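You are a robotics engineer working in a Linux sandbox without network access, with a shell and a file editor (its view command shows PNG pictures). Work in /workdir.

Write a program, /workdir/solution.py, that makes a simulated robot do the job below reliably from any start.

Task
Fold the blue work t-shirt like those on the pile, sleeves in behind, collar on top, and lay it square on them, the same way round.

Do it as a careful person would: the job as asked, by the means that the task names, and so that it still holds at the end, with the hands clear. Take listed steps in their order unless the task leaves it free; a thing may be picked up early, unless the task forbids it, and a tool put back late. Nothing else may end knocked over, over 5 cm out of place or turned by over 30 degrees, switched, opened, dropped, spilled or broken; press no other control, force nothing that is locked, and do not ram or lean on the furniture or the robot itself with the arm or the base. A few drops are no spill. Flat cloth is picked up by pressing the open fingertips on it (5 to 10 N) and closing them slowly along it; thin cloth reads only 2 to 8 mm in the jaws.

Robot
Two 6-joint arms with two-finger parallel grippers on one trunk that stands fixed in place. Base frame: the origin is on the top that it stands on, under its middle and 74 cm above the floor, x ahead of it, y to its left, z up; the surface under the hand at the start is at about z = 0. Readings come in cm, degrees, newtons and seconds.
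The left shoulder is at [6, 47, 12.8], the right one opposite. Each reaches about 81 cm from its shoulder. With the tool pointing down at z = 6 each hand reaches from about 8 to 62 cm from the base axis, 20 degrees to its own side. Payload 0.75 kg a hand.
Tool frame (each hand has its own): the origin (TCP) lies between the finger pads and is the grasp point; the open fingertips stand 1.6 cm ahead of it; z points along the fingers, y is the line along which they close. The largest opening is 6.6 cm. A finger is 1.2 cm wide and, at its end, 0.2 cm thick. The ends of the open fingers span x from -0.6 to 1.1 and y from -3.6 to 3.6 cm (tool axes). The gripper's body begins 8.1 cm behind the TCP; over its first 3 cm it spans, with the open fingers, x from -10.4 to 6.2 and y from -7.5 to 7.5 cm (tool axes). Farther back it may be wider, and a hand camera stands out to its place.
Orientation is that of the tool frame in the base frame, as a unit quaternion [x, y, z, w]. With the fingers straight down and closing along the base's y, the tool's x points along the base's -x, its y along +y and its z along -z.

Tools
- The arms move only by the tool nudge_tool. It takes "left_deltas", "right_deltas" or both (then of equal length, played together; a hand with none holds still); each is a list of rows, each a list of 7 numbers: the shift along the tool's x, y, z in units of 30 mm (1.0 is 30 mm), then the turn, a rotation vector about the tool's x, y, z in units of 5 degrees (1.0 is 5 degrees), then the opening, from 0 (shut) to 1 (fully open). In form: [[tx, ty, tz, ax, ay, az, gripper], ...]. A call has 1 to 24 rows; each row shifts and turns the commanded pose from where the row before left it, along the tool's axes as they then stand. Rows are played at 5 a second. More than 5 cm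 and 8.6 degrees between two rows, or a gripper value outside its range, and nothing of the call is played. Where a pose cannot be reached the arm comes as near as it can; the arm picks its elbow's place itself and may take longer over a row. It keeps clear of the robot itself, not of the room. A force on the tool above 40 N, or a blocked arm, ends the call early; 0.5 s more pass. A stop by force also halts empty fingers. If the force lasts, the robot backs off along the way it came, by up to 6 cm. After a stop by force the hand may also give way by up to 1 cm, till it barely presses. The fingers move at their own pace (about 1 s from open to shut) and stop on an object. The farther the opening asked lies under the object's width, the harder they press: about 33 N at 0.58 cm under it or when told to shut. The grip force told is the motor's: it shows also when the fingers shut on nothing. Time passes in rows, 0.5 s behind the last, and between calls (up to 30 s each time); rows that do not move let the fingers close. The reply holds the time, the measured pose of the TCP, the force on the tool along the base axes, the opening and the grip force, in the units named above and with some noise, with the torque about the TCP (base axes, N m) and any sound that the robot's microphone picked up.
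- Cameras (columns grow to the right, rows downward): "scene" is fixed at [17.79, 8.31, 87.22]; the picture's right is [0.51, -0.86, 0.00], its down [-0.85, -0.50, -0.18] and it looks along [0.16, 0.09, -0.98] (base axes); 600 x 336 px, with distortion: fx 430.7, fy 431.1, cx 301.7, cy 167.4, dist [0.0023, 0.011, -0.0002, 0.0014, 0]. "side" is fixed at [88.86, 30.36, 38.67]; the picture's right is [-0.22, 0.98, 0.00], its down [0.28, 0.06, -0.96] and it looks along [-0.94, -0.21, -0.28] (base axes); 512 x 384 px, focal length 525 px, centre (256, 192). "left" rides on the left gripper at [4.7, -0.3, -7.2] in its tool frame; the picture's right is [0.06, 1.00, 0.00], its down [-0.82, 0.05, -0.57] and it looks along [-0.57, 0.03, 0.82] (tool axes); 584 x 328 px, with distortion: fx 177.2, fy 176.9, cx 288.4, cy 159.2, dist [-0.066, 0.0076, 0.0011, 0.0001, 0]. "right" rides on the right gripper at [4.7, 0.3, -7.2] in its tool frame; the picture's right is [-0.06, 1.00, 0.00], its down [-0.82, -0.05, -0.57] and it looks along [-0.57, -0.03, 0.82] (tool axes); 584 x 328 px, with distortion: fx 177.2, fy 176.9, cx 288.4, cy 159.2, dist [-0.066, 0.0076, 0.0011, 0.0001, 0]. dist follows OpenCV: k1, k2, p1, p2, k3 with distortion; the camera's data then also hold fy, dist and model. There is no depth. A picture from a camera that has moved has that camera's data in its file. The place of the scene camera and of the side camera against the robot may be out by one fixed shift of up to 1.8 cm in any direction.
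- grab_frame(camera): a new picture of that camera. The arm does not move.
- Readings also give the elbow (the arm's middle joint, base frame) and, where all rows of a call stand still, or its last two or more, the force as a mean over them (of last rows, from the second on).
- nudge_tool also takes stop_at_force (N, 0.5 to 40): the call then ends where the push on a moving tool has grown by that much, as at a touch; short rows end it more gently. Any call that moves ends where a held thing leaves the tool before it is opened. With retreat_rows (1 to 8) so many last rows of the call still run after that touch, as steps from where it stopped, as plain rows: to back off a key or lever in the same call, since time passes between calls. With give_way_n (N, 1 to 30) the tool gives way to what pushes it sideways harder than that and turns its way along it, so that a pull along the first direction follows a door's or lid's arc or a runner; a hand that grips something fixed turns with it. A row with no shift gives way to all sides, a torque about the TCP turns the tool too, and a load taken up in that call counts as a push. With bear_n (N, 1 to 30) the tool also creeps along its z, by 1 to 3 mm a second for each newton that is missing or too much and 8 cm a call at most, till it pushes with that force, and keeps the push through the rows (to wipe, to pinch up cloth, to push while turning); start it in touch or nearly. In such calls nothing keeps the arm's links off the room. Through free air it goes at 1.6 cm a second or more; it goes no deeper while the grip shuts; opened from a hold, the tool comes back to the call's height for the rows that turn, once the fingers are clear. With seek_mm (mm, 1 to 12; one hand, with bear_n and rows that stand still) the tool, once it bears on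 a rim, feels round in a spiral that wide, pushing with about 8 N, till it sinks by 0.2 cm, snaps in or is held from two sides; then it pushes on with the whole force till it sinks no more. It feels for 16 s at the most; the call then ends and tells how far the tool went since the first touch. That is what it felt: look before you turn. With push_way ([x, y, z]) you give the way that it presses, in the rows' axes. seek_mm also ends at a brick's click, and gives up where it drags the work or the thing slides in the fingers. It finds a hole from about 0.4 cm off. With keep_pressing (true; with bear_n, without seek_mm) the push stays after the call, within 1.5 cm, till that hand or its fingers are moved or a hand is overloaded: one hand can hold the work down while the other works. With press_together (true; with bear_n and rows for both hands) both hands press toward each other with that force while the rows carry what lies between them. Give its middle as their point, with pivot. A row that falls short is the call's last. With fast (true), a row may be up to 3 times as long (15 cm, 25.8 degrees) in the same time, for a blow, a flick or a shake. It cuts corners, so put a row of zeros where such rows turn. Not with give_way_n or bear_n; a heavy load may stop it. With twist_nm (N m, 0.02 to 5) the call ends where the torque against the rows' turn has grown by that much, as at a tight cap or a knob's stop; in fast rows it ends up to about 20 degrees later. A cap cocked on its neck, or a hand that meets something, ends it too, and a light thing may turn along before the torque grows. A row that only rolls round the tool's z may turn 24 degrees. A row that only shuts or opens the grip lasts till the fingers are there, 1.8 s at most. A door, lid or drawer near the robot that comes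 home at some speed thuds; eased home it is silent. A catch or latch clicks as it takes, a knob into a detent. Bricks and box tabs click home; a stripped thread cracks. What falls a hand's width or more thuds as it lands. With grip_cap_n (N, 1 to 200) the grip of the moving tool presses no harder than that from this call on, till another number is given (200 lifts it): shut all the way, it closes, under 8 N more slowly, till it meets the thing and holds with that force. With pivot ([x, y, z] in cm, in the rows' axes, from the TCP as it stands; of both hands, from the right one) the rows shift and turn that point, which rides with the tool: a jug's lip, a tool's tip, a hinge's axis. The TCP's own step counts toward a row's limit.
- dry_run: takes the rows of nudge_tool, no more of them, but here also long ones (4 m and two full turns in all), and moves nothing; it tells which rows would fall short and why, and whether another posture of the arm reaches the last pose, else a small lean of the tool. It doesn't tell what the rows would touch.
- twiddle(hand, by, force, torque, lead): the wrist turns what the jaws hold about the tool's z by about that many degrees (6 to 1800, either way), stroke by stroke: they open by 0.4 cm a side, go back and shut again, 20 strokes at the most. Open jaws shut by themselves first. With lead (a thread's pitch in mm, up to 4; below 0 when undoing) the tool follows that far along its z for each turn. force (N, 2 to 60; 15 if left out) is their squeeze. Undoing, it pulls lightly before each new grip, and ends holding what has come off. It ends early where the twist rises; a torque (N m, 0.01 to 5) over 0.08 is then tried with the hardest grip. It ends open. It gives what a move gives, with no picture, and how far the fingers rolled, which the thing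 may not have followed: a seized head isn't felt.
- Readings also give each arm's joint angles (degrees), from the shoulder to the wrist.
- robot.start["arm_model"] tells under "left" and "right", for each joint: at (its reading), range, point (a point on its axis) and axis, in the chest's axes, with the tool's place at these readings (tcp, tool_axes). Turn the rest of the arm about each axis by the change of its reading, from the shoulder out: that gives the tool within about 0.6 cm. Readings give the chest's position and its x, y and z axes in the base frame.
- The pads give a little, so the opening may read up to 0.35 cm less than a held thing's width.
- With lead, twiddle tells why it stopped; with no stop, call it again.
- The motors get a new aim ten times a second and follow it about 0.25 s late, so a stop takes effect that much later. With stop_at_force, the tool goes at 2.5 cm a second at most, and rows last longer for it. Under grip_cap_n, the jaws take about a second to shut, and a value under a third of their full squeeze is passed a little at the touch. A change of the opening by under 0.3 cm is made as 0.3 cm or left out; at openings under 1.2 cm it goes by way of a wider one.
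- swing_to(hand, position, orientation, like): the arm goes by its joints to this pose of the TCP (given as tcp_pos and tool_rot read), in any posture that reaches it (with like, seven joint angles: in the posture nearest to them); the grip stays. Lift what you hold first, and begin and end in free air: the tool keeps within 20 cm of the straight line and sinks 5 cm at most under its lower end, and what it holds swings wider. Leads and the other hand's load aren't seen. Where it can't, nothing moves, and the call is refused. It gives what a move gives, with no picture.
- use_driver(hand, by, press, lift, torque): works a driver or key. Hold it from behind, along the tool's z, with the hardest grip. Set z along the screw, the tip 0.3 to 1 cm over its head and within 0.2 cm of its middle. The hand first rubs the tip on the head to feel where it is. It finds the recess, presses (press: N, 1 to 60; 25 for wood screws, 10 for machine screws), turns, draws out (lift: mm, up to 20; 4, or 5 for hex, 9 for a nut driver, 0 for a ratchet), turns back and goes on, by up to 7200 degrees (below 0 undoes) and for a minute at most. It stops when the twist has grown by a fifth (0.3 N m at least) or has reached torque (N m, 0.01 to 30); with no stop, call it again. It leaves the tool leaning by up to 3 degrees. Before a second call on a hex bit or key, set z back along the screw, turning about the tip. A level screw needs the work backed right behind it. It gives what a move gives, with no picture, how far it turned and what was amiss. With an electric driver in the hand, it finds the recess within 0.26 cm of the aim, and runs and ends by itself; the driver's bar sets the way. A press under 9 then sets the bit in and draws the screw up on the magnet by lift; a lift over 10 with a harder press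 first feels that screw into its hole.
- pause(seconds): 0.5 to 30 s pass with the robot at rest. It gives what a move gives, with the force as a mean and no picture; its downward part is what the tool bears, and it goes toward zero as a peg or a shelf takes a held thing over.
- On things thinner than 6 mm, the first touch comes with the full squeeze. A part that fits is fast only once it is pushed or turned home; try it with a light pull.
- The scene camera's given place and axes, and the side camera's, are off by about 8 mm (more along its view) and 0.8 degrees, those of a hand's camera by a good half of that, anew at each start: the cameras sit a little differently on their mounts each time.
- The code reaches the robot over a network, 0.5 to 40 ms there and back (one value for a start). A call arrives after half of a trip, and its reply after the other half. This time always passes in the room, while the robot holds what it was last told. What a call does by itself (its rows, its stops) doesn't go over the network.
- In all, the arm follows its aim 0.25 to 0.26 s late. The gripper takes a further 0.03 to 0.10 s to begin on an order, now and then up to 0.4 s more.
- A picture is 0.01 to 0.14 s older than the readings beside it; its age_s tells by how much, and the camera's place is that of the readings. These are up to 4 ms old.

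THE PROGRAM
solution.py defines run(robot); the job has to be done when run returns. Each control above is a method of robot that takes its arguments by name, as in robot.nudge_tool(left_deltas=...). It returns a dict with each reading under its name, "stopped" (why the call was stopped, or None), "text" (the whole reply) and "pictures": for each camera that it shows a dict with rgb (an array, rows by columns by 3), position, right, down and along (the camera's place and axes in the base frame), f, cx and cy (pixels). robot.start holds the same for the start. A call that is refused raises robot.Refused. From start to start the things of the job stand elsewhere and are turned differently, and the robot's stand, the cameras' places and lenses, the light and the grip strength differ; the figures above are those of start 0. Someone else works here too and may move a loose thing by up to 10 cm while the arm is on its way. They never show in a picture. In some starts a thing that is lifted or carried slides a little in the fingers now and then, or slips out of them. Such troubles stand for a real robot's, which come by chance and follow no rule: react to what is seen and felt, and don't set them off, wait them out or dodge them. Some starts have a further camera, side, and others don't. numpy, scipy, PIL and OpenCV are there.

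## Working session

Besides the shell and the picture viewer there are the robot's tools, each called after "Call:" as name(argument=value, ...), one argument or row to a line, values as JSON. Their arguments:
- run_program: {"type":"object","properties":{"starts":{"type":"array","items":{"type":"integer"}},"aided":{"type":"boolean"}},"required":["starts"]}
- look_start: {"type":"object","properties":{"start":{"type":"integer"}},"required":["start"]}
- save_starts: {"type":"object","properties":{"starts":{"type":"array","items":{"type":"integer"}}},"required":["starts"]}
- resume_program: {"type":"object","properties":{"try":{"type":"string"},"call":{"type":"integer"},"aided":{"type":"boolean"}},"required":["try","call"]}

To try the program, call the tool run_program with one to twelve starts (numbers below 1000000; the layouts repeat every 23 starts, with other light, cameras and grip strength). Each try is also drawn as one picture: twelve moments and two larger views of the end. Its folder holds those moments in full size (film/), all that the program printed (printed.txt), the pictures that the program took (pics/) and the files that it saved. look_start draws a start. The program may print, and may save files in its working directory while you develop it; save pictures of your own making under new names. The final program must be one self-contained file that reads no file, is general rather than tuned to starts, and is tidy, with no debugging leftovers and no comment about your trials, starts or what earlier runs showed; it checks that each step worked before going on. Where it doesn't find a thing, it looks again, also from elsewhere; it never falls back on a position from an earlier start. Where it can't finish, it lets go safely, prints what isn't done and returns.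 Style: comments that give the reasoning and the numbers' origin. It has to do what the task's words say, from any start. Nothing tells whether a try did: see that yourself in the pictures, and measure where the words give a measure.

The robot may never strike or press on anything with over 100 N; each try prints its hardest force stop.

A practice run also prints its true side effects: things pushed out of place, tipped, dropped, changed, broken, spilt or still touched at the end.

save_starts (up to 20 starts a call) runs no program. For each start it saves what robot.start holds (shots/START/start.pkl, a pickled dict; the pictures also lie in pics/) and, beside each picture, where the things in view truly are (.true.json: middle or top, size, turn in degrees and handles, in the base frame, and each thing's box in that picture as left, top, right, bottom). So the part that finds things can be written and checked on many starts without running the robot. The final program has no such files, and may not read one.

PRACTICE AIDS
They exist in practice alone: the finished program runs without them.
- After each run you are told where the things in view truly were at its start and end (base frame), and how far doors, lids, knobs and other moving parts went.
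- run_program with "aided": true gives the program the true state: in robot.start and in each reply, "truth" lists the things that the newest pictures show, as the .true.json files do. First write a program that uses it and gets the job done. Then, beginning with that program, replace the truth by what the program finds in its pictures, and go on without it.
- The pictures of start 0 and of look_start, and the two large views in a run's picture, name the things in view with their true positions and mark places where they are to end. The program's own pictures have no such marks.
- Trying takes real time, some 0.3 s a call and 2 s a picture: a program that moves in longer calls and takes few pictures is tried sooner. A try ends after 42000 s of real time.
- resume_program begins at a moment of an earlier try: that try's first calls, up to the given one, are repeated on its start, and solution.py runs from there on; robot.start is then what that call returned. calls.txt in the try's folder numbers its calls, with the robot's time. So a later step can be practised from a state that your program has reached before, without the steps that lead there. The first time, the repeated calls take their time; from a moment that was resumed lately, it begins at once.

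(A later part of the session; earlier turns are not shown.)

```bash
cd /workdir && cat src/shove.py src/dbg.py; ls old old/src_017 tools runs | head -150
```

```text
from arms import *
from scipy.spatial import cKDTree

GYRATION = 178.
FACES = np.array([14.2, 18.4, 14.2, 18.4])
SHOVES = np.array([[(face, offset, skew, length) for length in range(0, 43, 2)]
                   for face, most in enumerate((11, 9, 11, 2)) for offset in (-11, -9, -5, -2, 0, 2, 5, 9, 11) if abs(offset) <= most
                   for skew in (-18, -9, 0, 9, 18)], float)
RIM = np.array([(14.5 * a, 19 * b) for a in np.linspace(-1, 1, 6) for b in np.linspace(-1, 1, 7) if max(abs(a), abs(b)) == 1])

def shoved(pose, shove, share=1.):
    """The pile's pose after this share of a shove, the point that is touched, and the inward direction there."""
    face, offset, skew, length = np.moveaxis(shove, -1, 0)
    depth = FACES[face.astype(int)]
    turn = np.degrees(-(depth * np.sin(np.radians(skew)) + offset * np.cos(np.radians(skew))) / GYRATION * length * share)
    inward = pose[2] + 90 * face
    middle = pose[:2] + (length * share * np.sinc(turn / 360))[..., None] * heading(inward + skew + turn / 2)
    touch = middle - depth[..., None] * heading(inward + turn) + offset[..., None] * heading(inward + turn + 90)
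    return np.concatenate([middle, (pose[2] + turn)[..., None]], -1), touch, inward + turn

def misfit(pose, goal, slack):
    return np.abs(wrap(pose - goal) / slack).max(-1)

class Route:
    """What it costs, in shoves, to take the pile from anywhere to one goal."""
    def __init__(s, goal, slack, table, from_cloth, lean):
        s.goal, s.slack, s.lean, s.edges = goal, slack, lean, np.nan_to_num(table, nan=99)
        mast, plates = np.linalg.norm(GRID, axis=-1), np.min([radius(h, GRID) for h in BOTH], 0)
        s.pile_room = np.min([from_cloth - 1, mast - 7.5, plates - 12.5], 0).astype(np.float32)
        s.hand_room = np.min([from_cloth - 4.5, mast - 11, plates - 19], 0).astype(np.float32)
        s.limit = np.minimum(s.edges - [13, 9, 14, 14], [50, 99, max(57, goal[1] + 3), 99])
        s.tightest = min(0, sample(s.pile_room, placed(goal, RIM)).min() - 1)
        last = s.moves(goal, -1)[0]
        last[:, 3] *= 1.3
        before = np.concatenate([s.moves(node[:3], -1)[0] + [0, 0, 0, node[3]] for node in s.thinned(last, [3, 3, 12])] + [last])
        s.tree = cKDTree(s.scaled(np.r_[[[*goal, 1]], last, s.thinned(before, [1, 1, 4])]))

    @staticmethod
    def thinned(nodes, cell_size):
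        nodes = nodes[np.argsort(nodes[:, 3])]
        return nodes[np.unique(np.round(nodes[:, :3] / cell_size) @ [1e6, 1e3, 1], return_index=True)[1]]

    def scaled(s, nodes):
        return np.c_[wrap(nodes[:, :3] - s.goal) / [1, 1, 4], nodes[:, 3]]

    def moves(s, pose, sense, lenient=0.):
        """The shoves that start (sense 1) or end (-1) at this pose: their other ends and costs, the shoves, and the hands that can do them."""
        def room(image, p):
            q = cell(p).astype(np.float32)[..., ::-1]
            return cv2.remap(image, q.reshape(len(q), -1, 2).copy(), None, cv2.INTER_NEAREST).reshape(q.shape[:-1])
        now, touch, inward = shoved(pose, SHOVES, sense)
        into, across = heading(inward), heading(now[..., 2])[..., None, :]
        clear = room(s.pile_room, now[..., None, :2] + RIM[:, :1] * across + RIM[:, 1:] * across[..., ::-1] * [-1, 1]).min(-1)
        hand = touch - 3 * into
        wrist = touch - (1 + HAND * np.sin(np.radians(s.lean))) * into
        free = (clear > min(s.tightest, clear[0, 0] - .5) - lenient) & (room(s.hand_room, hand) > -lenient / 2) & (room(s.hand_room, wrist) > -1.5)
        free &= (now[..., :2] @ SIDES.T < np.maximum(s.limit, SIDES @ pose[:2] + 1) + lenient).all(-1)
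        free &= (touch @ SIDES.T + 3.3 * np.abs(into[..., ::-1] @ SIDES.T) < s.edges - .5).all(-1)
        able = []
        for h in BOTH:
            outward = (unit(wrist - SHOULDER[h][:2]) * into).sum(-1).clip(0, 1)
            able.append(free & (radius(h, wrist) < 57 + 6 * outward + lenient / 2) & ((hand[..., 0] > 12) | (hand[..., 1] * SIGN[h] > 0)))
        able = np.logical_and.accumulate(able, -1)
        ok = able.any(0) & (SHOVES[..., 3] > 0)
        _, _, skew, length = SHOVES[ok].T
        return np.c_[now[ok], 1 + .008 * length + .0006 * np.abs(skew) * (length + 10)], SHOVES[ok], able[:, ok].T

    def next_shove(s, pose, barred=()):
        """The best shove from here and the hand for it; None if none helps."""
        def to_go(ends):
            near = misfit(ends[:, :3], s.goal, s.slack)
            return np.minimum(s.tree.query(s.scaled(ends * [1, 1, 1, 0]), p=1)[0], np.where(near < .9, 2.5 * near**2, np.inf))
        best = np.inf, None
        for lenient in (0, 2):
            ends, shoves, able = s.moves(pose, 1, lenient)
            if len(ends):
                costs = ends[:, 3] + to_go(ends) + .5 * lenient + 9 * np.isin(shoves[:, 0], barred)
                k = costs.argmin()
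                if costs[k] < best[0]:
                    touch = shoved(pose, shoves[k], .5)[1]
                    best = costs[k], (shoves[k], min((h for h, ok in zip(BOTH, able[k]) if ok), key=lambda h: radius(h, touch)))
        return best[1]
import time, os, pickle, numpy as np, cv2
import sight as S
LOG=open('log.txt','a',buffering=1); T0=time.time()
try: ST=int(os.getcwd().split('start')[-1].split('_')[0])
except ValueError: ST=0
LOOKS=[]
def log(*a): LOG.write(' '.join(map(str,a))+'\n')
def rr(v,n=1): return np.round(np.array(v,float),n).tolist()
def log_move(s,hands,n):
    L=s.last
    log(f"t={L['time']} w={time.time()-T0:.0f} n={n}", *[f"{h}{rr(s.pose[h][[0,1,2,3]])} t{np.degrees(np.arccos(np.clip(-s.rot[h].apply([0,0,1])[2],-1,1))):.0f} e{rr(s.at(h)-s.pose[h][:3])} F{rr(s.mirror(L[s.name[h]+'_contact_force']),0)} o{s.opening(h)}" for h in hands])
    ex=[l for l in L['text'].split('\n') if l.strip() and (not l.startswith(('left','right','time','chest','stops so')) or 'reach' in l)]
    if ex: log('    >>',ex)
def remember(job,replies):
    tr={}
    for r in replies:
        for t in r.get('truth',[]):
            if t['name'].startswith('blue'): tr['tee']=t
            elif t['name'].startswith('folded'): tr['slab%d'%min(2,t['centre'][2]//2)]=t
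    LOOKS.append(dict(cams=[list(r['pictures'])[0] for r in replies],side=job.arms.side,truth=tr,table=job.table,pile=job.pile,pose={h:q.copy() for h,q in job.arms.pose.items()},tag=None))
    pickle.dump(LOOKS,open('looks.pkl','wb'))
    if 'tee' in tr: t=tr['tee']; log('  # truth',{k:t[k] for k in ('centre','own_corners','neck','lies_open','top_z','corners') if k in t})
    if len(replies)>1: log('  # slabs',job.arms.side,[tr[k]['centre']+[tr[k].get('yaw')] for k in sorted(tr) if k!='tee'])
def draw(plan,lines=(),dots=(),truth=None,side=1):
    im=np.clip(plan.rgb*300,0,255).astype(np.uint8)[:,:,::-1].copy(); im=cv2.resize(im,None,fx=2,fy=2,interpolation=cv2.INTER_CUBIC)
    C=lambda p:(S.cell(np.array(p,float))[...,::-1]*2+.5).round().astype(np.int32)
    for x in range(0,70,10):
        for y in range(-80,81,10): cv2.circle(im,tuple(C([x,y]).tolist()),3 if x*y==0 else 1,(90,90,90),-1)
    for l,c in zip(lines,[(0,0,255),(0,200,0),(0,160,255),(255,0,255)]*3): cv2.polylines(im,[C(l)],False,c,1,cv2.LINE_AA)
    for d in dots: cv2.circle(im,tuple(C(d).tolist()),4,(0,255,255),-1)
    if truth and 'tee' in truth:
        for k in truth['tee']['own_corners']+[truth['tee']['neck']]: cv2.circle(im,tuple(C([k[0],k[1]*side]).tolist()),3,(255,0,255),-1)
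    return im[::-1,::-1]
def note(tag,plan,lines=(),dots=(),**kw):
    L=LOOKS[-1]; L['tag']=tag; pickle.dump(LOOKS,open('looks.pkl','wb'))
    log('  #',len(LOOKS)-1,tag,{k:rr(v,2) for k,v in kw.items()},'area',round(plan.area),'dots',rr(dots))
    cv2.imwrite(f'v{len(LOOKS)-1:02d}_{tag}.jpg',draw(plan,lines,dots,L['truth'],L['side']))
def snap(job,tag,cams=('scene','side')):
    rs=[]
    for c in cams:
        try: rs.append(job.robot.grab_frame(camera=c))
        except job.robot.Refused: pass
    remember(job,rs); LOOKS[-1]['tag']=tag; pickle.dump(LOOKS,open('looks.pkl','wb')); log('  #',len(LOOKS)-1,tag)
def robot_time(job): return job.arms.last['time']
old:
job_019.py
job_before_B.py
src_010
src_012
src_013
src_017

old/src_017:
arms.py
dbg.py
job.py
motion.py
sight.py
vision.py
xb.py
xlib.py
xp.py

runs:
003_start13
004_start12
004_start13
004_start17
004_start20
005_start0
005_start16
005_start21
005_start23
005_start4
005_start6
006_start0
006_start16
006_start21
006_start23
006_start4
006_start6
007_start0
007_start14
007_start15
007_start16
007_start2
007_start21
007_start3
007_start4
007_start6
007_start7
007_start8
007_start9
008_start11
008_start15
008_start31
008_start34
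008_start38
008_start54
008_start57
008_start61
008_start77
008_start8
008_start80
008_start84
009_start14
009_start16
009_start3
009_start4
009_start6
009_start7
009_start8
009_start9
010_start0
010_start11
010_start12
010_start13
010_start14
010_start16
010_start18
010_start3
010_start4
010_start7
010_start8
010_start9
011_start0
011_start1
011_start10
011_start14
011_start16
011_start19
011_start2
011_start3
011_start4
011_start5
011_start7
011_start9
012_start0
012_start1
012_start10
012_start14
012_start16
012_start19
012_start2
012_start3
012_start4
012_start5
012_start7
012_start9
013_start0
013_start1
013_start10
013_start14
013_start16
013_start19
013_start2
013_start3
013_start4
013_start5
013_start7
013_start9
014_start5
015_start5
016_start5
017_start5
018_start0
018_start1
018_start10
018_start12
018_start14
018_start15
018_start18
018_start19
018_start21
018_start5
018_start7
018_start8
019_start0
019_start1
019_start12
019_start14
019_start16
019_start2
019_start3
019_start4
019_start5
019_start7
019_start8
019_start9
020_start0
020_start1
020_start10
020_start12
020_start14
```

```bash
cd /workdir && grep -n "def " old/src_017/job.py old/src_017/xb.py old/src_017/xlib.py; cat old/src_017/xb.py; sed -n 225,330p old/src_017/job.py
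```

```text
old/src_017/job.py:11:def inward(plan, tip):
old/src_017/job.py:17:def bluntness(plan, scale=3):
old/src_017/job.py:20:def least(cost):
old/src_017/job.py:23:def tips(plan):
old/src_017/job.py:32:def hem_corners(plan):
old/src_017/job.py:39:def at_tip(plan, tip, inset):
old/src_017/job.py:43:def edge_at(plan, pose, side, v):
old/src_017/job.py:48:    def __init__(s, robot):
old/src_017/job.py:53:    def mirror(s):
old/src_017/job.py:59:    def face_pile(s):
old/src_017/job.py:63:    def views(s, hands=BOTH):
old/src_017/job.py:80:    def look(s, hands=BOTH, z=.4, hanging=False):
old/src_017/job.py:83:    def survey(s):
old/src_017/job.py:91:    def see_pile(s, guess, top=PILE_TOP):
old/src_017/job.py:99:    def push_pile(s, shift, turn, lengthwise):
old/src_017/job.py:116:    def slide_pile(s, goal, tolerance, top=PILE_TOP):
old/src_017/job.py:143:    def make_room(s):
old/src_017/job.py:149:    def middle(s, margin=0.):
old/src_017/job.py:152:    def pair(s, x, y, z, span):
old/src_017/job.py:155:    def stretch(s, x, y, z, span, step, most):
old/src_017/job.py:167:    def take_corner(s, views):
old/src_017/job.py:186:    def put_down(s, x, y):
old/src_017/job.py:192:    def far_edge(s):
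old/src_017/job.py:195:    def take_tail(s):
old/src_017/job.py:212:    def turn_over(s, plan, pose, hem):
old/src_017/job.py:219:    def trail(s, span):
old/src_017/job.py:230:    def next_hold(s, plan, span):
old/src_017/job.py:247:    def lay_by_side(s, span):
old/src_017/job.py:261:    def cap(s):  # DBG
old/src_017/job.py:264:    def lay(s, span, ends):
old/src_017/job.py:270:    def find_flat(s, plan):
old/src_017/job.py:286:    def see_flat(s):
old/src_017/job.py:299:    def spread(s):
old/src_017/job.py:321:    def below_shoulder(s, plan, pose, u):
old/src_017/job.py:324:    def take_line(s, plan, pose, u_top, u_hem):
old/src_017/job.py:330:    def fold_near(s, plan, pose):
old/src_017/job.py:336:    def fold_far(s):
old/src_017/job.py:344:        def line(back, z):
old/src_017/job.py:350:    def carry(s, half):
old/src_017/job.py:354:        def line(middle, z, turn):
old/src_017/job.py:358:    def fold_across(s, pose):
old/src_017/job.py:382:    def find_packet(s, plan, middle):
old/src_017/job.py:391:    def stack(s):
old/src_017/job.py:403:        def over(v, z):
old/src_017/job.py:415:    def recover(s):
old/src_017/job.py:426:def run(robot):
old/src_017/xb.py:4:    def resume(s, pile):
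old/src_017/xb.py:10:    def rod(s, half):
old/src_017/xb.py:14:        def line(middle, z, turn):
old/src_017/xb.py:18:    def double(s, pose, goal, width=21.8):
old/src_017/xb.py:40:    def find_doubled(s, plan, guess):
old/src_017/xb.py:50:    def fold_sides(s, plan, pose, length, goal, base):
old/src_017/xb.py:60:        def over(w, z):
old/src_017/xb.py:73:    def across(s, pose):
old/src_017/xb.py:93:def run(robot):
old/src_017/xlib.py:7:def rot(yaw,tilt,roll=0.):
old/src_017/xlib.py:9:def az(h,p):
old/src_017/xlib.py:11:def ik(h,pose):
old/src_017/xlib.py:21:def print(*a): LOG.write(' '.join(map(str,a))+'\n')
old/src_017/xlib.py:23:def lean(h,q):
old/src_017/xlib.py:30:    def __init__(s,robot,verbose=True):
old/src_017/xlib.py:36:    def sync(s,h):
old/src_017/xlib.py:44:    def play(s,paths,**kw):
old/src_017/xlib.py:64:    def go(s,*ways,step=9.,turn=18.,**kw):
old/src_017/xlib.py:83:    def grip(s,g,hands,n=1,**kw):
old/src_017/xlib.py:85:    def look(s,*cams):
old/src_017/xlib.py:94:    def pinch(s,pts,g=.55,z=0.,rolls={},deep=0.6):
old/src_017/xlib.py:97:    def drop(s,hs,g=.5,up=12):
from job import *

class B(Job):
    def resume(s, pile):
        views = s.views()
        s.pile, _ = find_pile(views, s.table, np.array(pile))
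        s.home, s.square = np.array([30.5, 19.8, 78.5]), 90.
        log('  # table', rr(s.table), 'pile', rr(s.pile))

    def rod(s, half):
        a = s.arms
        held = 90 + wrap(angle(a.pose[P][:2] - a.pose[N][:2]) - 90)
        twist = {h: a.pose[h][3] for h in BOTH}
        def line(middle, z, turn):
            return {h: [*(middle + SIGN[h] * half * heading(turn)), z, twist[h] + turn - held, 0, 0, 0] for h in BOTH}
        return line, held

    def double(s, pose, goal, width=21.8):
        """goal: pose of the doubled shirt's neck."""
        a = s.arms
        v = 34.6
        near = -np.sign(heading(goal[2])[0])
        spots = {h: spot(pose, near * SIGN[h] * width, v) for h in BOTH}
        turn = 90 + wrap(angle(near * heading(goal[2])) - 90)
        a.pinch({N: (*spots[N], pose[2] + 90)}, gap=.9)
        spots = {h: p + [4, -5] for h, p in spots.items()}
        a.go({N: [*spots[N], 2.5]}, step=2, ease=58.8)
        plan = s.look([P])
        spots[P] = plan.rim(spots[P] + [10, 1.], 180) + [1.7, 0]
        note('tuck', plan, dots=[spots[P]])
        a.pinch({P: (*spots[P], pose[2] + 90)}, gap=.9)
        line, held = s.rod(width + .2)
        middle, start = (spots[P] + spots[N]) / 2, spot(goal, 0, -.5)
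        swing = [line(middle + (start - middle) * k, 39, held + (turn - held) * k) for k in np.linspace(0, 1, 9)]
        a.go(line(middle, 10, held), *swing, {'rows': 2}, step=4.5, ease=58.5)
        snap(s, 'hang')
        a.go(line(spot(goal, 0, v - 11), 10, turn), line(spot(goal, 0, v - 3), 4, turn), line(spot(goal, 0, v), 3, turn), {'rows': 1}, step=4, ease=58.5)
        a.release(BOTH)

    def find_doubled(s, plan, guess):
        ends = [plan.rim(spot(guess, u, 20), guess[2] - 90) for u in (-9, 9)]
        pose = np.r_[guess[:2], angle(ends[1] - ends[0])]
        top, share = plan.fit_part((np.abs(U) < 11.5) & (V < 7), pose)
        pose[:2] = top[:2]
        length = -local(pose, np.mean(ends, 0))[1]
        sides = [[edge_at(plan, pose, side, v) for v in (10, 20, length - 4)] for side in (-1, 1)]
        note('doubled', plan, [placed(top, SHIRT.points[V < 30])], pose=pose, top=top[2], share=share, length=length, left=sides[0], right=sides[1])
        return pose, length

    def fold_sides(s, plan, pose, length, goal, base):
        a = s.arms
        near = -np.sign(heading(pose[2])[0])
        u = near * 14.5
        top = plan.rim(spot(pose, u, 14), pose[2] + 90)
        ends = top - 2.2 * heading(pose[2] + 90), spot(pose, u, length - 2.)
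        a.pinch({N: (*ends[0], pose[2] - 90, 2.), P: (*ends[1], pose[2])}, gap=.95, z=.1)
        ends = a.pose[N][:2].copy(), a.pose[P][:2].copy()
        line, held = s.rod(np.linalg.norm(ends[0] - ends[1]) / 2 + .4)
        turn, v = held + wrap(goal[2] - pose[2]), -local(pose, np.mean(ends, 0))[1]
        def over(w, z):
            return line(spot(goal, -near * w, v), base + z, turn)
        middle = np.mean(ends, 0)
        a.go(line(middle, 10, held), line(middle - near * 14 * heading(pose[2]), 40, held), over(-8, 52), {'rows': 3}, step=4.5, ease=58.5)
        snap(s, 'above')
        a.go(over(12, 31), {'rows': 1}, step=3.5, ease=58.5)
        snap(s, 'reverse')
        a.go(over(2, 22), over(-7, 11), over(-12, 4.5), over(-13.8, 2.8), {'rows': 1}, step=3.5, ease=58.5)
        a.release(BOTH)
        plan = s.look(z=base + 1.5)
        note('done', plan, [placed(np.r_[spot(goal, 0, FOLDED_LENGTH / 2), goal[2]], PILE.points)], left=[edge_at(plan, goal, -1, v) for v in (8, 15, 22, 30)], right=[edge_at(plan, goal, 1, v) for v in (8, 15, 22, 30)])
        snap(s, 'end', ('side',))

    def across(s, pose):
        a = s.arms
        plan = s.look(z=.7)
        top, share = plan.fit_part((np.abs(U) < 11.5) & (V < 12), pose)
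        pose[:2] = top[:2]
        v = FOLDED_LENGTH + .8
        sides = dict(zip(BOTH, (1, -1)))
        spots = {h: spot(pose, edge_at(plan, pose, side, v) - 2.2 * side, v) for h, side in sides.items()}
        note('strip', plan, dots=list(spots.values()))
        a.pinch({h: (*spots[h], pose[2] + 90 + 90 * side, 2.5) for h, side in sides.items()}, z=.1, gap=.95)
        middle = (spots[P] + spots[N]) / 2
        line, held = s.rod(np.linalg.norm(a.pose[P][:2] - a.pose[N][:2]) / 2 + .5)
        swing = [line(middle + (np.array([36, -12]) - middle) * k, 41, held + wrap(90 - held) * k) for k in (.25, .5, .75, 1)]
        a.go(line(middle, 41, held), *swing, line(np.array([54, -19]), 39, 90), {'rows': 3}, step=4.5)
        snap(s, 'hang')
        a.go(line(np.array([21, -19]), 6.5, 90), line(np.array([15, -19]), 3, 90), {'rows': 1}, step=4)
        a.release(BOTH, gap=.7)
        s.find_packet(s.look(z=1.5), np.array([30, -19]))
        snap(s, 'lies', ('side',))

def run(robot):
    job = B(robot)
    job.resume([40.6, 54.2, 85.6])
    if robot.start['time'] > 110:
        return job.across(np.array([29., -36., 180.]))
    plan, flat, face_up, pose, hem = job.see_flat()
    if job.home[1] < 0:
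        job.mirror()
        pose = mirrored(pose)
    goal = np.array([31.5, -27., 175.])
    job.double(pose, goal)
    plan = job.look(z=.7)
    pose, length = job.find_doubled(plan, goal)
    snap(job, 'lies', ('side',))
    job.fold_sides(plan, pose, length, np.array([32., -17., 180.]), 0.)
            a.go(s.pair(25, 2, 77, span - 1), {'rows': 5}, step=7)
            a.go(s.pair(30, 5, 62, span - 1), s.pair([58, 52], 10, 34, span - 1), s.pair([64, 58], 10, 14, span - 1), step=4.9)
        a.release([P], up=6)
        return s.look([P], hanging=True)

    def next_hold(s, plan, span):
        """Where the free hand is to pinch, and the span that is sure to be slack there."""
        held = s.arms.pose[N][:2]
        if span > SIDE_SPANS[1]:
            part = (U < 5) & (V < 34)
            pose = plan.search(SHIRT.points[part], SHIRT.normals[part], range(10, 70, 5), (np.array([-HALF_BODY, -LENGTH]), held, 12))
            pose, share = plan.fit_near(SHIRT, pose, -18, 6, 17)
        else:
            part = (U > -20) & (U < 14) & (V < 7)
            pose = plan.search(SHIRT.points[part], SHIRT.normals[part], range(60, 111, 5), (np.zeros(2), np.array([24, 8]), 14))
            pose, share = plan.fit_part(part, pose)
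        away = np.linalg.norm(GRID - held, axis=-1)
        cost = GRID @ [1, .4 * (span < SIDE_SPANS[1])] + 60 * bluntness(plan)
        place = (*spot(pose, -17.2, 4.9 + 2.2), pose[2] + 20) if share > .9 else at_tip(plan, least(np.where((away > 25) & (away < 56) & (GRID[..., 0] > 11), cost, np.inf)), 3.)
        note('lobe', plan, [placed(pose, SHIRT.corners)], [place[:2]], pose=pose, share=share)  # DBG
        return place, 50 if share > .9 else max(28, np.linalg.norm(place[:2] - held) - 3)

    def lay_by_side(s, span):
        a = s.arms
        for _ in range(3):
            if SIDE_SPANS[0] < span < SIDE_SPANS[1]:
                break
            place, slack = s.next_hold(s.trail(span), span)
            s.cap()  # DBG
            if not a.holds(N):
                raise Stopped('the corner has slipped out')
            a.pinch({P: place})
            span = s.stretch(46, s.middle(), 54, slack, 4, 76)
        s.lay(min(span, 62) - 1, np.array([11, 8]))
        s.avoid = a.pose[N][:2].copy()

    def cap(s):  # DBG
        if s.arms.last['time'] > CAP: raise Stopped('dev cap fold')  # DBG

    def lay(s, span, ends):
        a, y = s.arms, s.middle()
        a.go(s.pair(66, y, 52, span), {'rows': 2}, step=5)
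        a.go(s.pair(ends + 39, y, 33, span), s.pair(ends + 19, y, 11, span), s.pair(ends + 5, y, 3, span), s.pair(ends, y, 2.2, span), step=4.9)
        a.release(BOTH)

    def find_flat(s, plan):
        part = (U > -12) & (U < 30)
        pose = plan.search(SHIRT.points[part], SHIRT.normals[part], range(-30, 31, 5), (np.zeros(2), np.array([31, 32]), 25))
        pose, _ = plan.fit_part(part, pose)
        top, top_share = plan.fit_part((U > -11) & (U < 20) & (V < 7), pose)
        hem, hem_share = plan.fit_part((U > -10) & (V > 48), pose)
        axis = top[:2] - spot(hem, 0, LENGTH)
        pose = np.r_[top[:2], angle(axis) - 90]
        flat = min(top_share, hem_share) > .8 and abs(np.linalg.norm(axis) - LENGTH) < 6
        u, v = np.moveaxis(local(pose, GRID) * [1, -1], -1, 0)
        chest = plan.cloth & (plan.distance < -2) & (np.abs(u) < 11) & (np.abs(v - 20) < 8)
        white, yellow = plan.ink(chest) if flat else ([], [])
        if plan.area > 1500:  # DBG
            note('laid', plan, [placed(top, SHIRT.points[V < 30]), placed(hem, SHIRT.points[V > 35])], pose=pose, turns=[top[2], hem[2]], length=np.linalg.norm(axis), shares=[top_share, hem_share], yellow=len(yellow) / PX**2, ink=local(pose, white.mean(0)) if len(white) else [], near=[edge_at(plan, pose, -1, v) for v in (8, 20, 34, 48, 58)], far=[edge_at(plan, pose, 1, v) for v in (34, 48, 58)])  # DBG
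        return flat, len(yellow) > 2 * PX**2, pose, hem

    def see_flat(s):
        """Look for the shirt lying open, with its collar to either side."""
        views = s.views()
        for _ in range(2):
            plan = Plan(views, s.table, pile=s.pile)
            found = s.find_flat(plan)
            if found[0]:
                break
            s.mirror()
            for v in views:
                v.mirror()
        return (plan, *found)

    def spread(s):
        a = s.arms
        for _ in range(3):
            if a.holds(N):
                span = s.take_tail()
            elif a.holds(P):
                s.mirror()
                span = s.take_tail()
                s.mirror()
            else:
                plan, flat, face_up, pose, hem = s.see_flat()
                if flat and face_up and max(edge_at(plan, pose, -1, v) for v in (10, 55)) < -12.5:
                    return plan, pose
                s.cap()  # DBG
                if flat:
                    span = s.turn_over(plan, pose, hem)
                else:
                    s.take_corner(plan.views)
                    span = s.take_tail()
            s.lay_by_side(span)
        raise Stopped('the shirt does not lie flat yet')

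    def below_shoulder(s, plan, pose, u):
        return plan.rim(spot(pose, u, 12), pose[2] + 90) - (INSET + .2) * heading(pose[2] + 90)

    def take_line(s, plan, pose, u_top, u_hem):
        spots = {P: s.below_shoulder(plan, pose, u_top), N: plan.rim(spot(pose, u_hem, 50), pose[2] - 90) + INSET * heading(pose[2] + 90)}
        note('tuck', plan, dots=list(spots.values()), u=[u_top, u_hem])  # DBG
        s.arms.pinch({h: (*spots[h], pose[2]) for h in BOTH})
        return spots, np.linalg.norm(spots[P] - spots[N]) + .5

    def fold_near(s, plan, pose):
```

```bash
cd /workdir && ls runs/017_start5 runs/017_start5/pics | head -80; ls runs/016_start5 runs/015_start5 | head -60; cat tools/vs.py tools/lk.py tools/nt.py tools/st.py
```

```text
runs/017_start5:
calls.txt
film.png
log.txt
looks.pkl
printed.txt
solution.py
v01_strip.jpg
v03_packet.jpg
runs/015_start5:
calls.txt
film.png
log.txt
looks.pkl
printed.txt
solution.py
v00_laid.jpg
v05_laid.jpg

runs/016_start5:
calls.txt
film.png
log.txt
looks.pkl
printed.txt
solution.py
v01_laid.jpg
v02_tuck.jpg
v04_doubled.jpg
v08_done.jpg
# vs.py run pattern ncols scale x0 x1 y0 y1 starts... : sheet of the program's plan drawings
import sys,glob,cv2,os; sys.path.insert(0,'/workdir/tools')
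from vw import sheet
run,pat,n,sc=sys.argv[1],sys.argv[2],int(sys.argv[3]),float(sys.argv[4]); x0,x1,y0,y1=map(float,sys.argv[5:9]); ims=[]
for a in sys.argv[9:]:
    st,_,ix=a.partition(':')
    fs=sorted(f for p in pat.split(',') for f in glob.glob(f'/workdir/runs/{run}_start{st}/v*_{p}.jpg'))
    if ix: fs=[fs[int(i)] for i in ix.split(',') if -len(fs)<=int(i)<len(fs)]
    for f in fs:
        im=cv2.imread(f)[int((82-x1)*8):int((82-x0)*8),int((100-y1)*8):int((100-y0)*8)]
        im=cv2.resize(im,None,fx=sc/8,fy=sc/8,interpolation=cv2.INTER_AREA); cv2.putText(im,st+' '+os.path.basename(f)[1:-4],(3,14),0,.5,(0,0,255),1); ims.append(im)
print(len(ims)); sheet(ims,n,'/workdir/out/a.png')
import pickle,glob,re,sys; sys.path[:0]=['/workdir/tools','/workdir/src']
from vw import *
def looks(run,st):
    d=f'/workdir/runs/{run}_start{st}'; L=pickle.load(open(d+'/looks.pkl','rb'))
    fs=sorted((f for f in glob.glob(d+'/pics/*.png') if not f.split('/')[-1].startswith('000')),key=lambda f:int(f.split('/')[-1].split('_')[0])); i=0
    for l in L:
        l['files']=dict(zip(l['cams'],fs[i:i+len(l['cams'])])); i+=len(l['cams'])
    return L
if __name__=='__main__':
    # lk.py run tags cams ncols width [crop l,t,r,b fractions] starts
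    run,tags,cams,n,w,crop=sys.argv[1],sys.argv[2].split(','),sys.argv[3].split(','),int(sys.argv[4]),int(sys.argv[5]),list(map(float,sys.argv[6].split(','))); ims=[]
    for st in sys.argv[7:]:
        for c in cams:
            for k,l in enumerate(looks(run,st)):
                if l['tag'] in tags and c in l['files']:
                    im=cv2.imread(l['files'][c]); H,W=im.shape[:2]; im=im[int(crop[1]*H):int(crop[3]*H),int(crop[0]*W):int(crop[2]*W)]
                    im=np.clip(im*(200/np.percentile(im,97)),0,255).astype(np.uint8)
                    im=cv2.resize(im,(w,int(w*im.shape[0]/im.shape[1])),interpolation=cv2.INTER_AREA); cv2.putText(im,f"{st} {k} {l['tag']}",(3,14),0,.5,(0,0,255),1); ims.append(im)
    print(len(ims)); sheet(ims,n,'/workdir/out/a.png')
# nt.py run starts: the packet against the top slab (truth)
import sys,pickle,numpy as np,re
sys.path.insert(0,'/workdir/src')
from sight import local,wrap
for st in sys.argv[2:]:
    L=pickle.load(open(f'/workdir/runs/{sys.argv[1]}_start{st}/looks.pkl','rb'))
    slab=None
    for i,l in enumerate(L):
        t=l['truth']
        if 'slab2' in t or 'slab2.0' in t: slab=t.get('slab2',t.get('slab2.0')); age=i
        if l['tag']=='done' and slab:
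            p=np.r_[slab['centre'][:2],slab['yaw']]; te=t['tee']; sd=l['side']
            f=lambda q:np.round(local(p,np.array(q)[:2])*[sd if sd>0 else -1,1],1).tolist()
            c=sorted([f(q) for q in te['corners']],key=lambda q:(q[1]<0,q[0]))
            print(st,i,'age',i-age,'neck',f(te['neck']),'corners',c,'mid',f(te['centre']),te['centre'][2],'top',te['top_z'],te.get('size'),te.get('yaw'))
    if st==sys.argv[2]: print(slab, te)
# st.py run starts: one line of events per start
import sys,re
for st in sys.argv[2:]:
    out=[];t=0
    for l in open(f'/workdir/runs/{sys.argv[1]}_start{st}/log.txt'):
        m=re.match(r't=([\d.]+)',l)
        if m: t=float(m[1]); continue
        if m:=re.search(r'# span ([\d.]+)',l): out.append('s'+m[1].split('.')[0])
        elif m:=re.search(r"# \d+ lobe\d.*'share': ([\d.]+)",l): out.append('L'+m[1])
        elif m:=re.search(r"# \d+ laid.*'shares': (\[[^]]*\]), 'ink': (\[[^]]*\]), 'near': (\[[^]]*\])",l): out.append(f'LAID@{t:.0f}'+''.join(m.groups()).replace(' ',''))
        elif m:=re.search(r"# \d+ (\w+)",l):
            if m[1] not in('hang','above','reverse','down','end'): out.append(m[1]+(f'@{t:.0f}' if m[1] in('heap','doubled','done') else ''))
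        elif l.startswith('STOPPED'): out.append('!['+re.sub(r'stopped in row \d+ ','',l[8:].strip())[:42]+']')
        elif '# shove' in l: out.append('p')
    print(st,' '.join(out),f'END@{t:.0f}\n')ls: cannot access 'runs/017_start5/pics': No such file or directory
```

```bash
cd /workdir && sed -n 330,440p old/src_017/job.py; cat runs/017_start5/log.txt | cut -c1-260 | tail -30; ls runs | grep -E "^01[0-3]" | head -0; ls runs/013_start5 runs/012_start5
```

```text
    def fold_near(s, plan, pose):
        a = s.arms
        spots, span = s.take_line(plan, pose, -14.7, -14.2)
        a.go({h: [*spots[h], 15] for h in BOTH}, s.pair(46, s.middle(), 54, span), step=7)
        s.lay(span, np.array([13.5, 13.5]))

    def fold_far(s):
        a, plan, height = s.arms, s.look(), 21
        flat, face_up, pose, _ = s.find_flat(plan)
        top, hem = edge_at(plan, pose, -1, 9), edge_at(plan, pose, -1, 56)
        if not (flat and face_up and abs(top + HALF_FOLDED) < 4 and abs(hem + HALF_FOLDED) < 5):
            raise Stopped('the first side is not folded in')
        spots, span = s.take_line(plan, pose, (top + 3 * HALF_FOLDED) / 2 + .5, hem + 2 * HALF_FOLDED)
        along, inward, centre = unit(spots[P] - spots[N]), -heading(pose[2]), (spots[P] + spots[N]) / 2
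        def line(back, z):
            return {h: [*(centre + back * inward + SIGN[h] * span / 2 * along), z, None, 0] for h in BOTH}
        a.go(line(2.5, 5), line(height - 1, height), {'rows': 2}, line(6, 6.5), line(-1, 2.2), {'rows': 1}, step=4.5)
        a.release(BOTH)
        return pose

    def carry(s, half):
        a = s.arms
        held = angle(a.pose[P][:2] - a.pose[N][:2])
        twist = {h: a.pose[h][3] for h in BOTH}
        def line(middle, z, turn):
            return {h: [*(middle + SIGN[h] * half * heading(turn)), z, twist[h] + wrap(turn - held), 12, 0] for h in BOTH}
        return line, held

    def fold_across(s, pose):
        a = s.arms
        if s.home[1] < 0:
            s.mirror()
            pose = mirrored(pose)
        plan = s.look(z=.7)
        top, share = plan.fit_part((np.abs(U) < 11.5) & (V < 12), pose)
        pose[:2] = top[:2]
        edges = np.array([[edge_at(plan, pose, side, v) for v in (8, 20, 34, 48, 58)] for side in (-1, 1)])
        toward = s.square > 0
        v = FOLDED_LENGTH + .8 + (LOOP if toward else -LOOP)
        spots = {h: spot(pose, edge_at(plan, pose, side, v) - 2.1 * side, v) for h, side in zip(BOTH, (1, -1) if toward else (-1, 1))}
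        note('strip', plan, [placed(top, SHIRT.points[(np.abs(U) < 14) & (V < 12)])], list(spots.values()), share=share, left=edges[0], right=edges[1])  # DBG
        if np.abs(edges[1] - edges[0] - 27)[:3].max() > 7:
            raise Stopped('the sides are not folded in')
        a.pinch({h: (*spots[h], pose[2] + 90) for h in BOTH}, z=.3)
        line, held = s.carry(np.linalg.norm(spots[P] - spots[N]) / 2 + .3)
        middle = (spots[P] + spots[N]) / 2
        swing = [line(middle + (np.array([36, -12]) - middle) * k, 41, held + wrap(90 - held) * k) for k in (.25, .5, .75, 1)]
        a.go(line(middle, 41, held), *swing, line(np.array([54, -19]), 39, 90), {'rows': 3}, step=4.5)
        snap(s, 'hang')  # DBG
        a.go(line(np.array([21, -19]), 6.5, 90), line(np.array([15, -19]), 3, 90), {'rows': 1}, step=4)
        a.release(BOTH)

    def find_packet(s, plan, middle):
        fold = [plan.rim(middle + [-8, y], 180) for y in (-8, 8)]
        pose = np.r_[(fold[0] + fold[1]) / 2, angle(fold[1] - fold[0])]
        sides = np.array([[edge_at(plan, pose, side, v) for v in (5, 15, 25)] for side in (-1, 1)])
        pose[:2] = spot(pose, sides[:, 0].mean(), 0)
        length = [-local(pose, plan.rim(spot(pose, u + sides[:, 2].mean() - sides[:, 0].mean(), 15), pose[2] - 90))[1] for u in (-7.3, 0, 7.3)]
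        note('packet', plan, [[spot(pose, -14, 0), spot(pose, 14, 0)]], pose=pose, left=sides[0], right=sides[1], length=length)  # DBG
        return pose, sides[1, 0] - sides[0, 0], np.mean(length[::2]) + .4

    def stack(s):
        a = s.arms
        plan = s.look(z=1.5)
        pose, width, length = s.find_packet(plan, np.array([30, -19]))
        if abs(width - 27) > 7 or abs(length - FOLDED_LENGTH) > 9:
            raise Stopped('the cross fold has not held')
        clear = max(spot(pose, width / 2, v)[1] for v in (0, length))
        s.slide_pile(np.array([36., clear + HALF_FOLDED + 2.5, s.square]), 2.)
        bite = (1., 2.5)[ST % 2]
        a.pinch({h: (*spot(pose, SIGN[h] * (width / 2 - 2.3), bite), pose[2] + 90) for h in BOTH}, z=.7, above=12, wish=12, gap=.65)
        line, held = s.carry(width / 2 - 2)
        turn = 90 + wrap(s.pile[2] - s.square)
        def over(v, z):
            return line(spot(s.pile, 0, v - FOLDED_LENGTH / 2), PILE_TOP + z, turn)
        end = (FOLDED_LENGTH + length) / 2 - LOOP
        a.go(line(spot(pose, 0, 4), 10, held), line(spot(pose, 0, 22), 36, held), line(spot(pose, 0, 22), PILE_TOP + 41, held), over(-5, 41), over(-5, 36), {'rows': 4}, step=4.5)
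        snap(s, 'above')  # DBG
        a.go(over(end - 6, 6.5), over(end, 3.2), {'rows': 1}, step=3.5, ease=58.5)
        snap(s, 'down')  # DBG
        a.release(BOTH)
        plan = Plan(s.views(), s.table, PILE_TOP + 1.5)
        note('done', plan, [placed(s.pile, PILE.points)], pile=s.pile)  # DBG
        snap(s, 'end', ('side',))  # DBG

    def recover(s):
        a = s.arms
        keep = [h for h in BOTH if a.holds(h)][-1:]
        for h in BOTH:
            if h not in keep and a.pose[h][5] < 1:
                a.release([h], up=max(0, 16 - a.pose[h][2]))
        if keep and abs(s.pile[1]) < 45:
            y = -18 * np.sign(s.pile[1])
            a.go({keep[0]: [28, 10 * SIGN[keep[0]], 66, OUT]}, {keep[0]: [24, y, 48, OUT]}, {keep[0]: [20, y, 14, OUT]}, step=6)
            a.release(keep)

def run(robot):
    job = Job(robot)
    job.survey()
    for _ in range(10):
        try:
            job.make_room()
            job.fold_near(*job.spread())
            job.fold_across(job.fold_far())
            job.stack()
            break
        except Stopped as why:
            log('STOPPED', why)  # DBG
            if 'fold' in str(why): break  # DBG
            try:
                job.recover()
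  # truth {'centre': [29.0, -4.5, 0.7], 'own_corners': [[37.9, 31.8, 0.2], [21.5, 30.9, 0.2], [31.8, -22.6, 0.9], [33.6, -21.4, 0.3]], 'neck': [30.5, -34.6, 0.2], 'lies_open': 0.54, 'top_z': 2.9} [41.4, 54.0, 4.9] 84.0
  # table [59.5, nan, nan, nan] pile [40.6, 54.1, 85.5]
  # truth {'centre': [29.0, -4.5, 0.7], 'own_corners': [[37.9, 31.8, 0.2], [21.5, 30.9, 0.2], [31.8, -22.6, 0.9], [33.6, -21.4, 0.3]], 'neck': [30.5, -34.6, 0.2], 'lies_open': 0.54, 'top_z': 2.9} [41.4, 54.0, 4.9] 84.0
  # 1 strip {} area 1858 dots [[17.2, -0.1], [40.3, -0.1]]
t=125.0 w=534 n=19 P[19.7, -0.1, 1.1, -90.0] t0 e[-0.3, -0.0, 0.9] F[-4.0, 10.0, 10.0] o0.77 N[37.8, -0.1, 1.1, 90.0] t1 e[1.0, -0.1, 1.1] F[13.0, 17.0, 10.0] o0.55
t=130.4 w=611 n=25 P[53.8, -9.2, 38.9, -180.0] t92 e[-0.4, -0.4, -0.4] F[-17.0, 20.0, -9.0] o0.67 N[54.0, -28.6, 39.0, 0.0] t40 e[-0.2, 0.3, 0.7] F[7.0, 4.0, 9.0] o0.34
t=131.1 w=626 n=25 P[53.8, -9.2, 38.9, -180.0] t92 e[-0.4, -0.4, -0.4] F[-16.0, 20.0, -8.0] o0.67 N[54.0, -28.6, 39.0, 0.0] t40 e[-0.2, 0.3, 0.6] F[9.0, 4.0, 10.0] o0.34
  # truth {'centre': [55.3, -19.7, 22.5], 'own_corners': [[58.7, -29.0, 9.6], [55.7, -8.7, 12.3], [57.4, -15.9, 10.0], [56.0, -28.3, 9.0]], 'neck': [50.8, -22.5, 3.2], 'lies_open': 0.09, 'top_z': 40.9} None None
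  # 2 hang
t=134.7 w=707 n=15 P[15.0, -9.4, 3.0, -180.0] t4 e[0.1, 0.4, -0.2] F[-1.0, 12.0, 1.0] o0.67 N[15.0, -28.6, 3.0, 0.0] t0 e[0.5, -0.2, 0.4] F[5.0, 8.0, -0.0] o0.34
t=136.7 w=731 n=7 P[15.0, -9.4, 15.0, -180.0] t14 e[-0.0, 0.3, -2.1] F[0.0, -5.0, -5.0] o4.68 N[15.0, -28.6, 15.0, 0.0] t0 e[0.1, -0.4, -0.5] F[1.0, 0.0, -7.0] o4.66
t=138.4 w=736 n=6 P[30.0, 50.0, 40.0, -90.0] t4 e[-0.5, -0.1, 0.3] F[-5.0, 1.0, -9.0] o6.6 N[30.0, -50.0, 40.0, 90.0] t4 e[-0.4, 0.1, 0.3] F[-6.0, 1.0, -12.0] o6.6
  # truth {'centre': [28.2, -18.6, 1.5], 'own_corners': [[42.4, -26.5, 0.2], [40.1, -6.2, 1.1], [37.7, -18.5, 2.3], [38.5, -24.8, 0.3]], 'neck': [41.7, -24.2, 0.2], 'lies_open': 0.28, 'top_z': 6.6} [41.4, 54.0, 4.9] 84.0
  # 3 packet {'pose': [12.34, -18.3, 86.42], 'left': [-13.9, -14.1, -15.9], 'right': [15.3, 18.4, 20.2], 'length': [30.9, 30.9, 30.6]} area 946 dots []
  # truth {'centre': [28.2, -18.6, 1.5], 'own_corners': [[42.4, -26.5, 0.2], [40.1, -6.2, 1.1], [37.7, -18.5, 2.3], [38.5, -24.8, 0.3]], 'neck': [41.7, -24.2, 0.2], 'lies_open': 0.28, 'top_z': 6.6} [41.4, 54.0, 4.9] 84.0
  # 4 lies
runs/012_start5:
calls.txt
film.png
log.txt
looks.pkl
printed.txt
solution.py
v03_heap.jpg
v04_tail.jpg
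v05_lobe.jpg
v06_laid.jpg
v06_tuck.jpg
v07_laid.jpg

runs/013_start5:
calls.txt
film.png
log.txt
looks.pkl
printed.txt
solution.py
v03_heap.jpg
v05_tail.jpg
v06_lobe.jpg
v07_laid.jpg
v07_tuck.jpg
v08_laid.jpg
v08_tuck.jpg
v09_strip.jpg
v11_packet.jpg
v15_done.jpg
```

```bash
cd /workdir && python3 tools/vs.py 017 strip,packet 2 10 0 62 -65 25 5
```

```text
2
```

View /workdir/out/a.png

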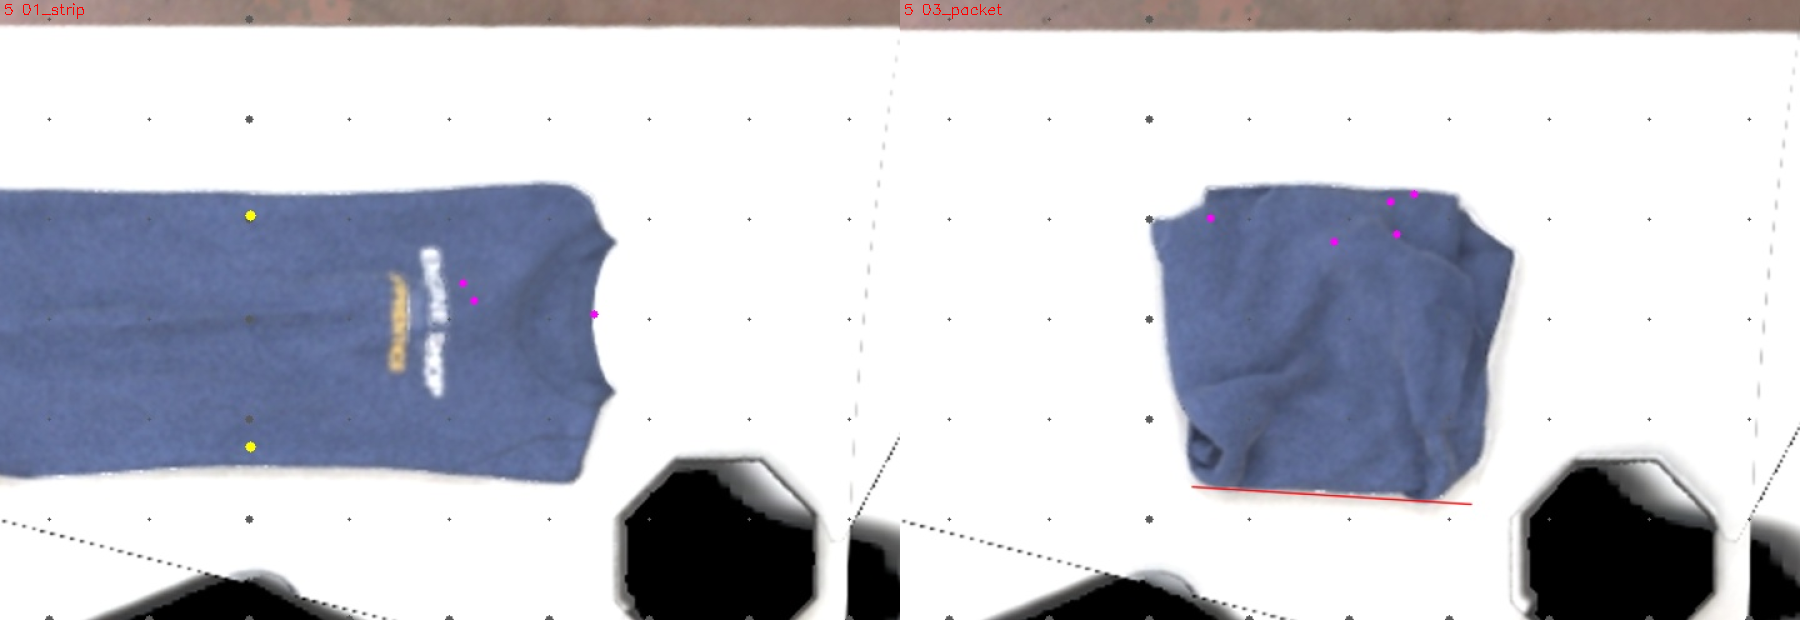

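```bash
cd /workdir && ls runs | grep -E "^02[23]" | tr '\n' ' '; python3 tools/vs.py 023 done 4 8 10 66 0 62 24 25 27 103 37 39 40 41; cp out/a.png out/b.png; python3 tools/vs.py 022 done 4 8 10 66 0 62 $(ls runs | grep ^022 | sed 's/.*start//')
```

```text
022_start0 022_start1 022_start10 022_start12 022_start14 022_start16 022_start2 022_start3 022_start5 022_start7 022_start8 022_start9 023_start103 023_start107 023_start24 023_start25 023_start27 023_start28 023_start29 023_start36 023_start37 023_start39 023_start40 023_start41 8
14
```

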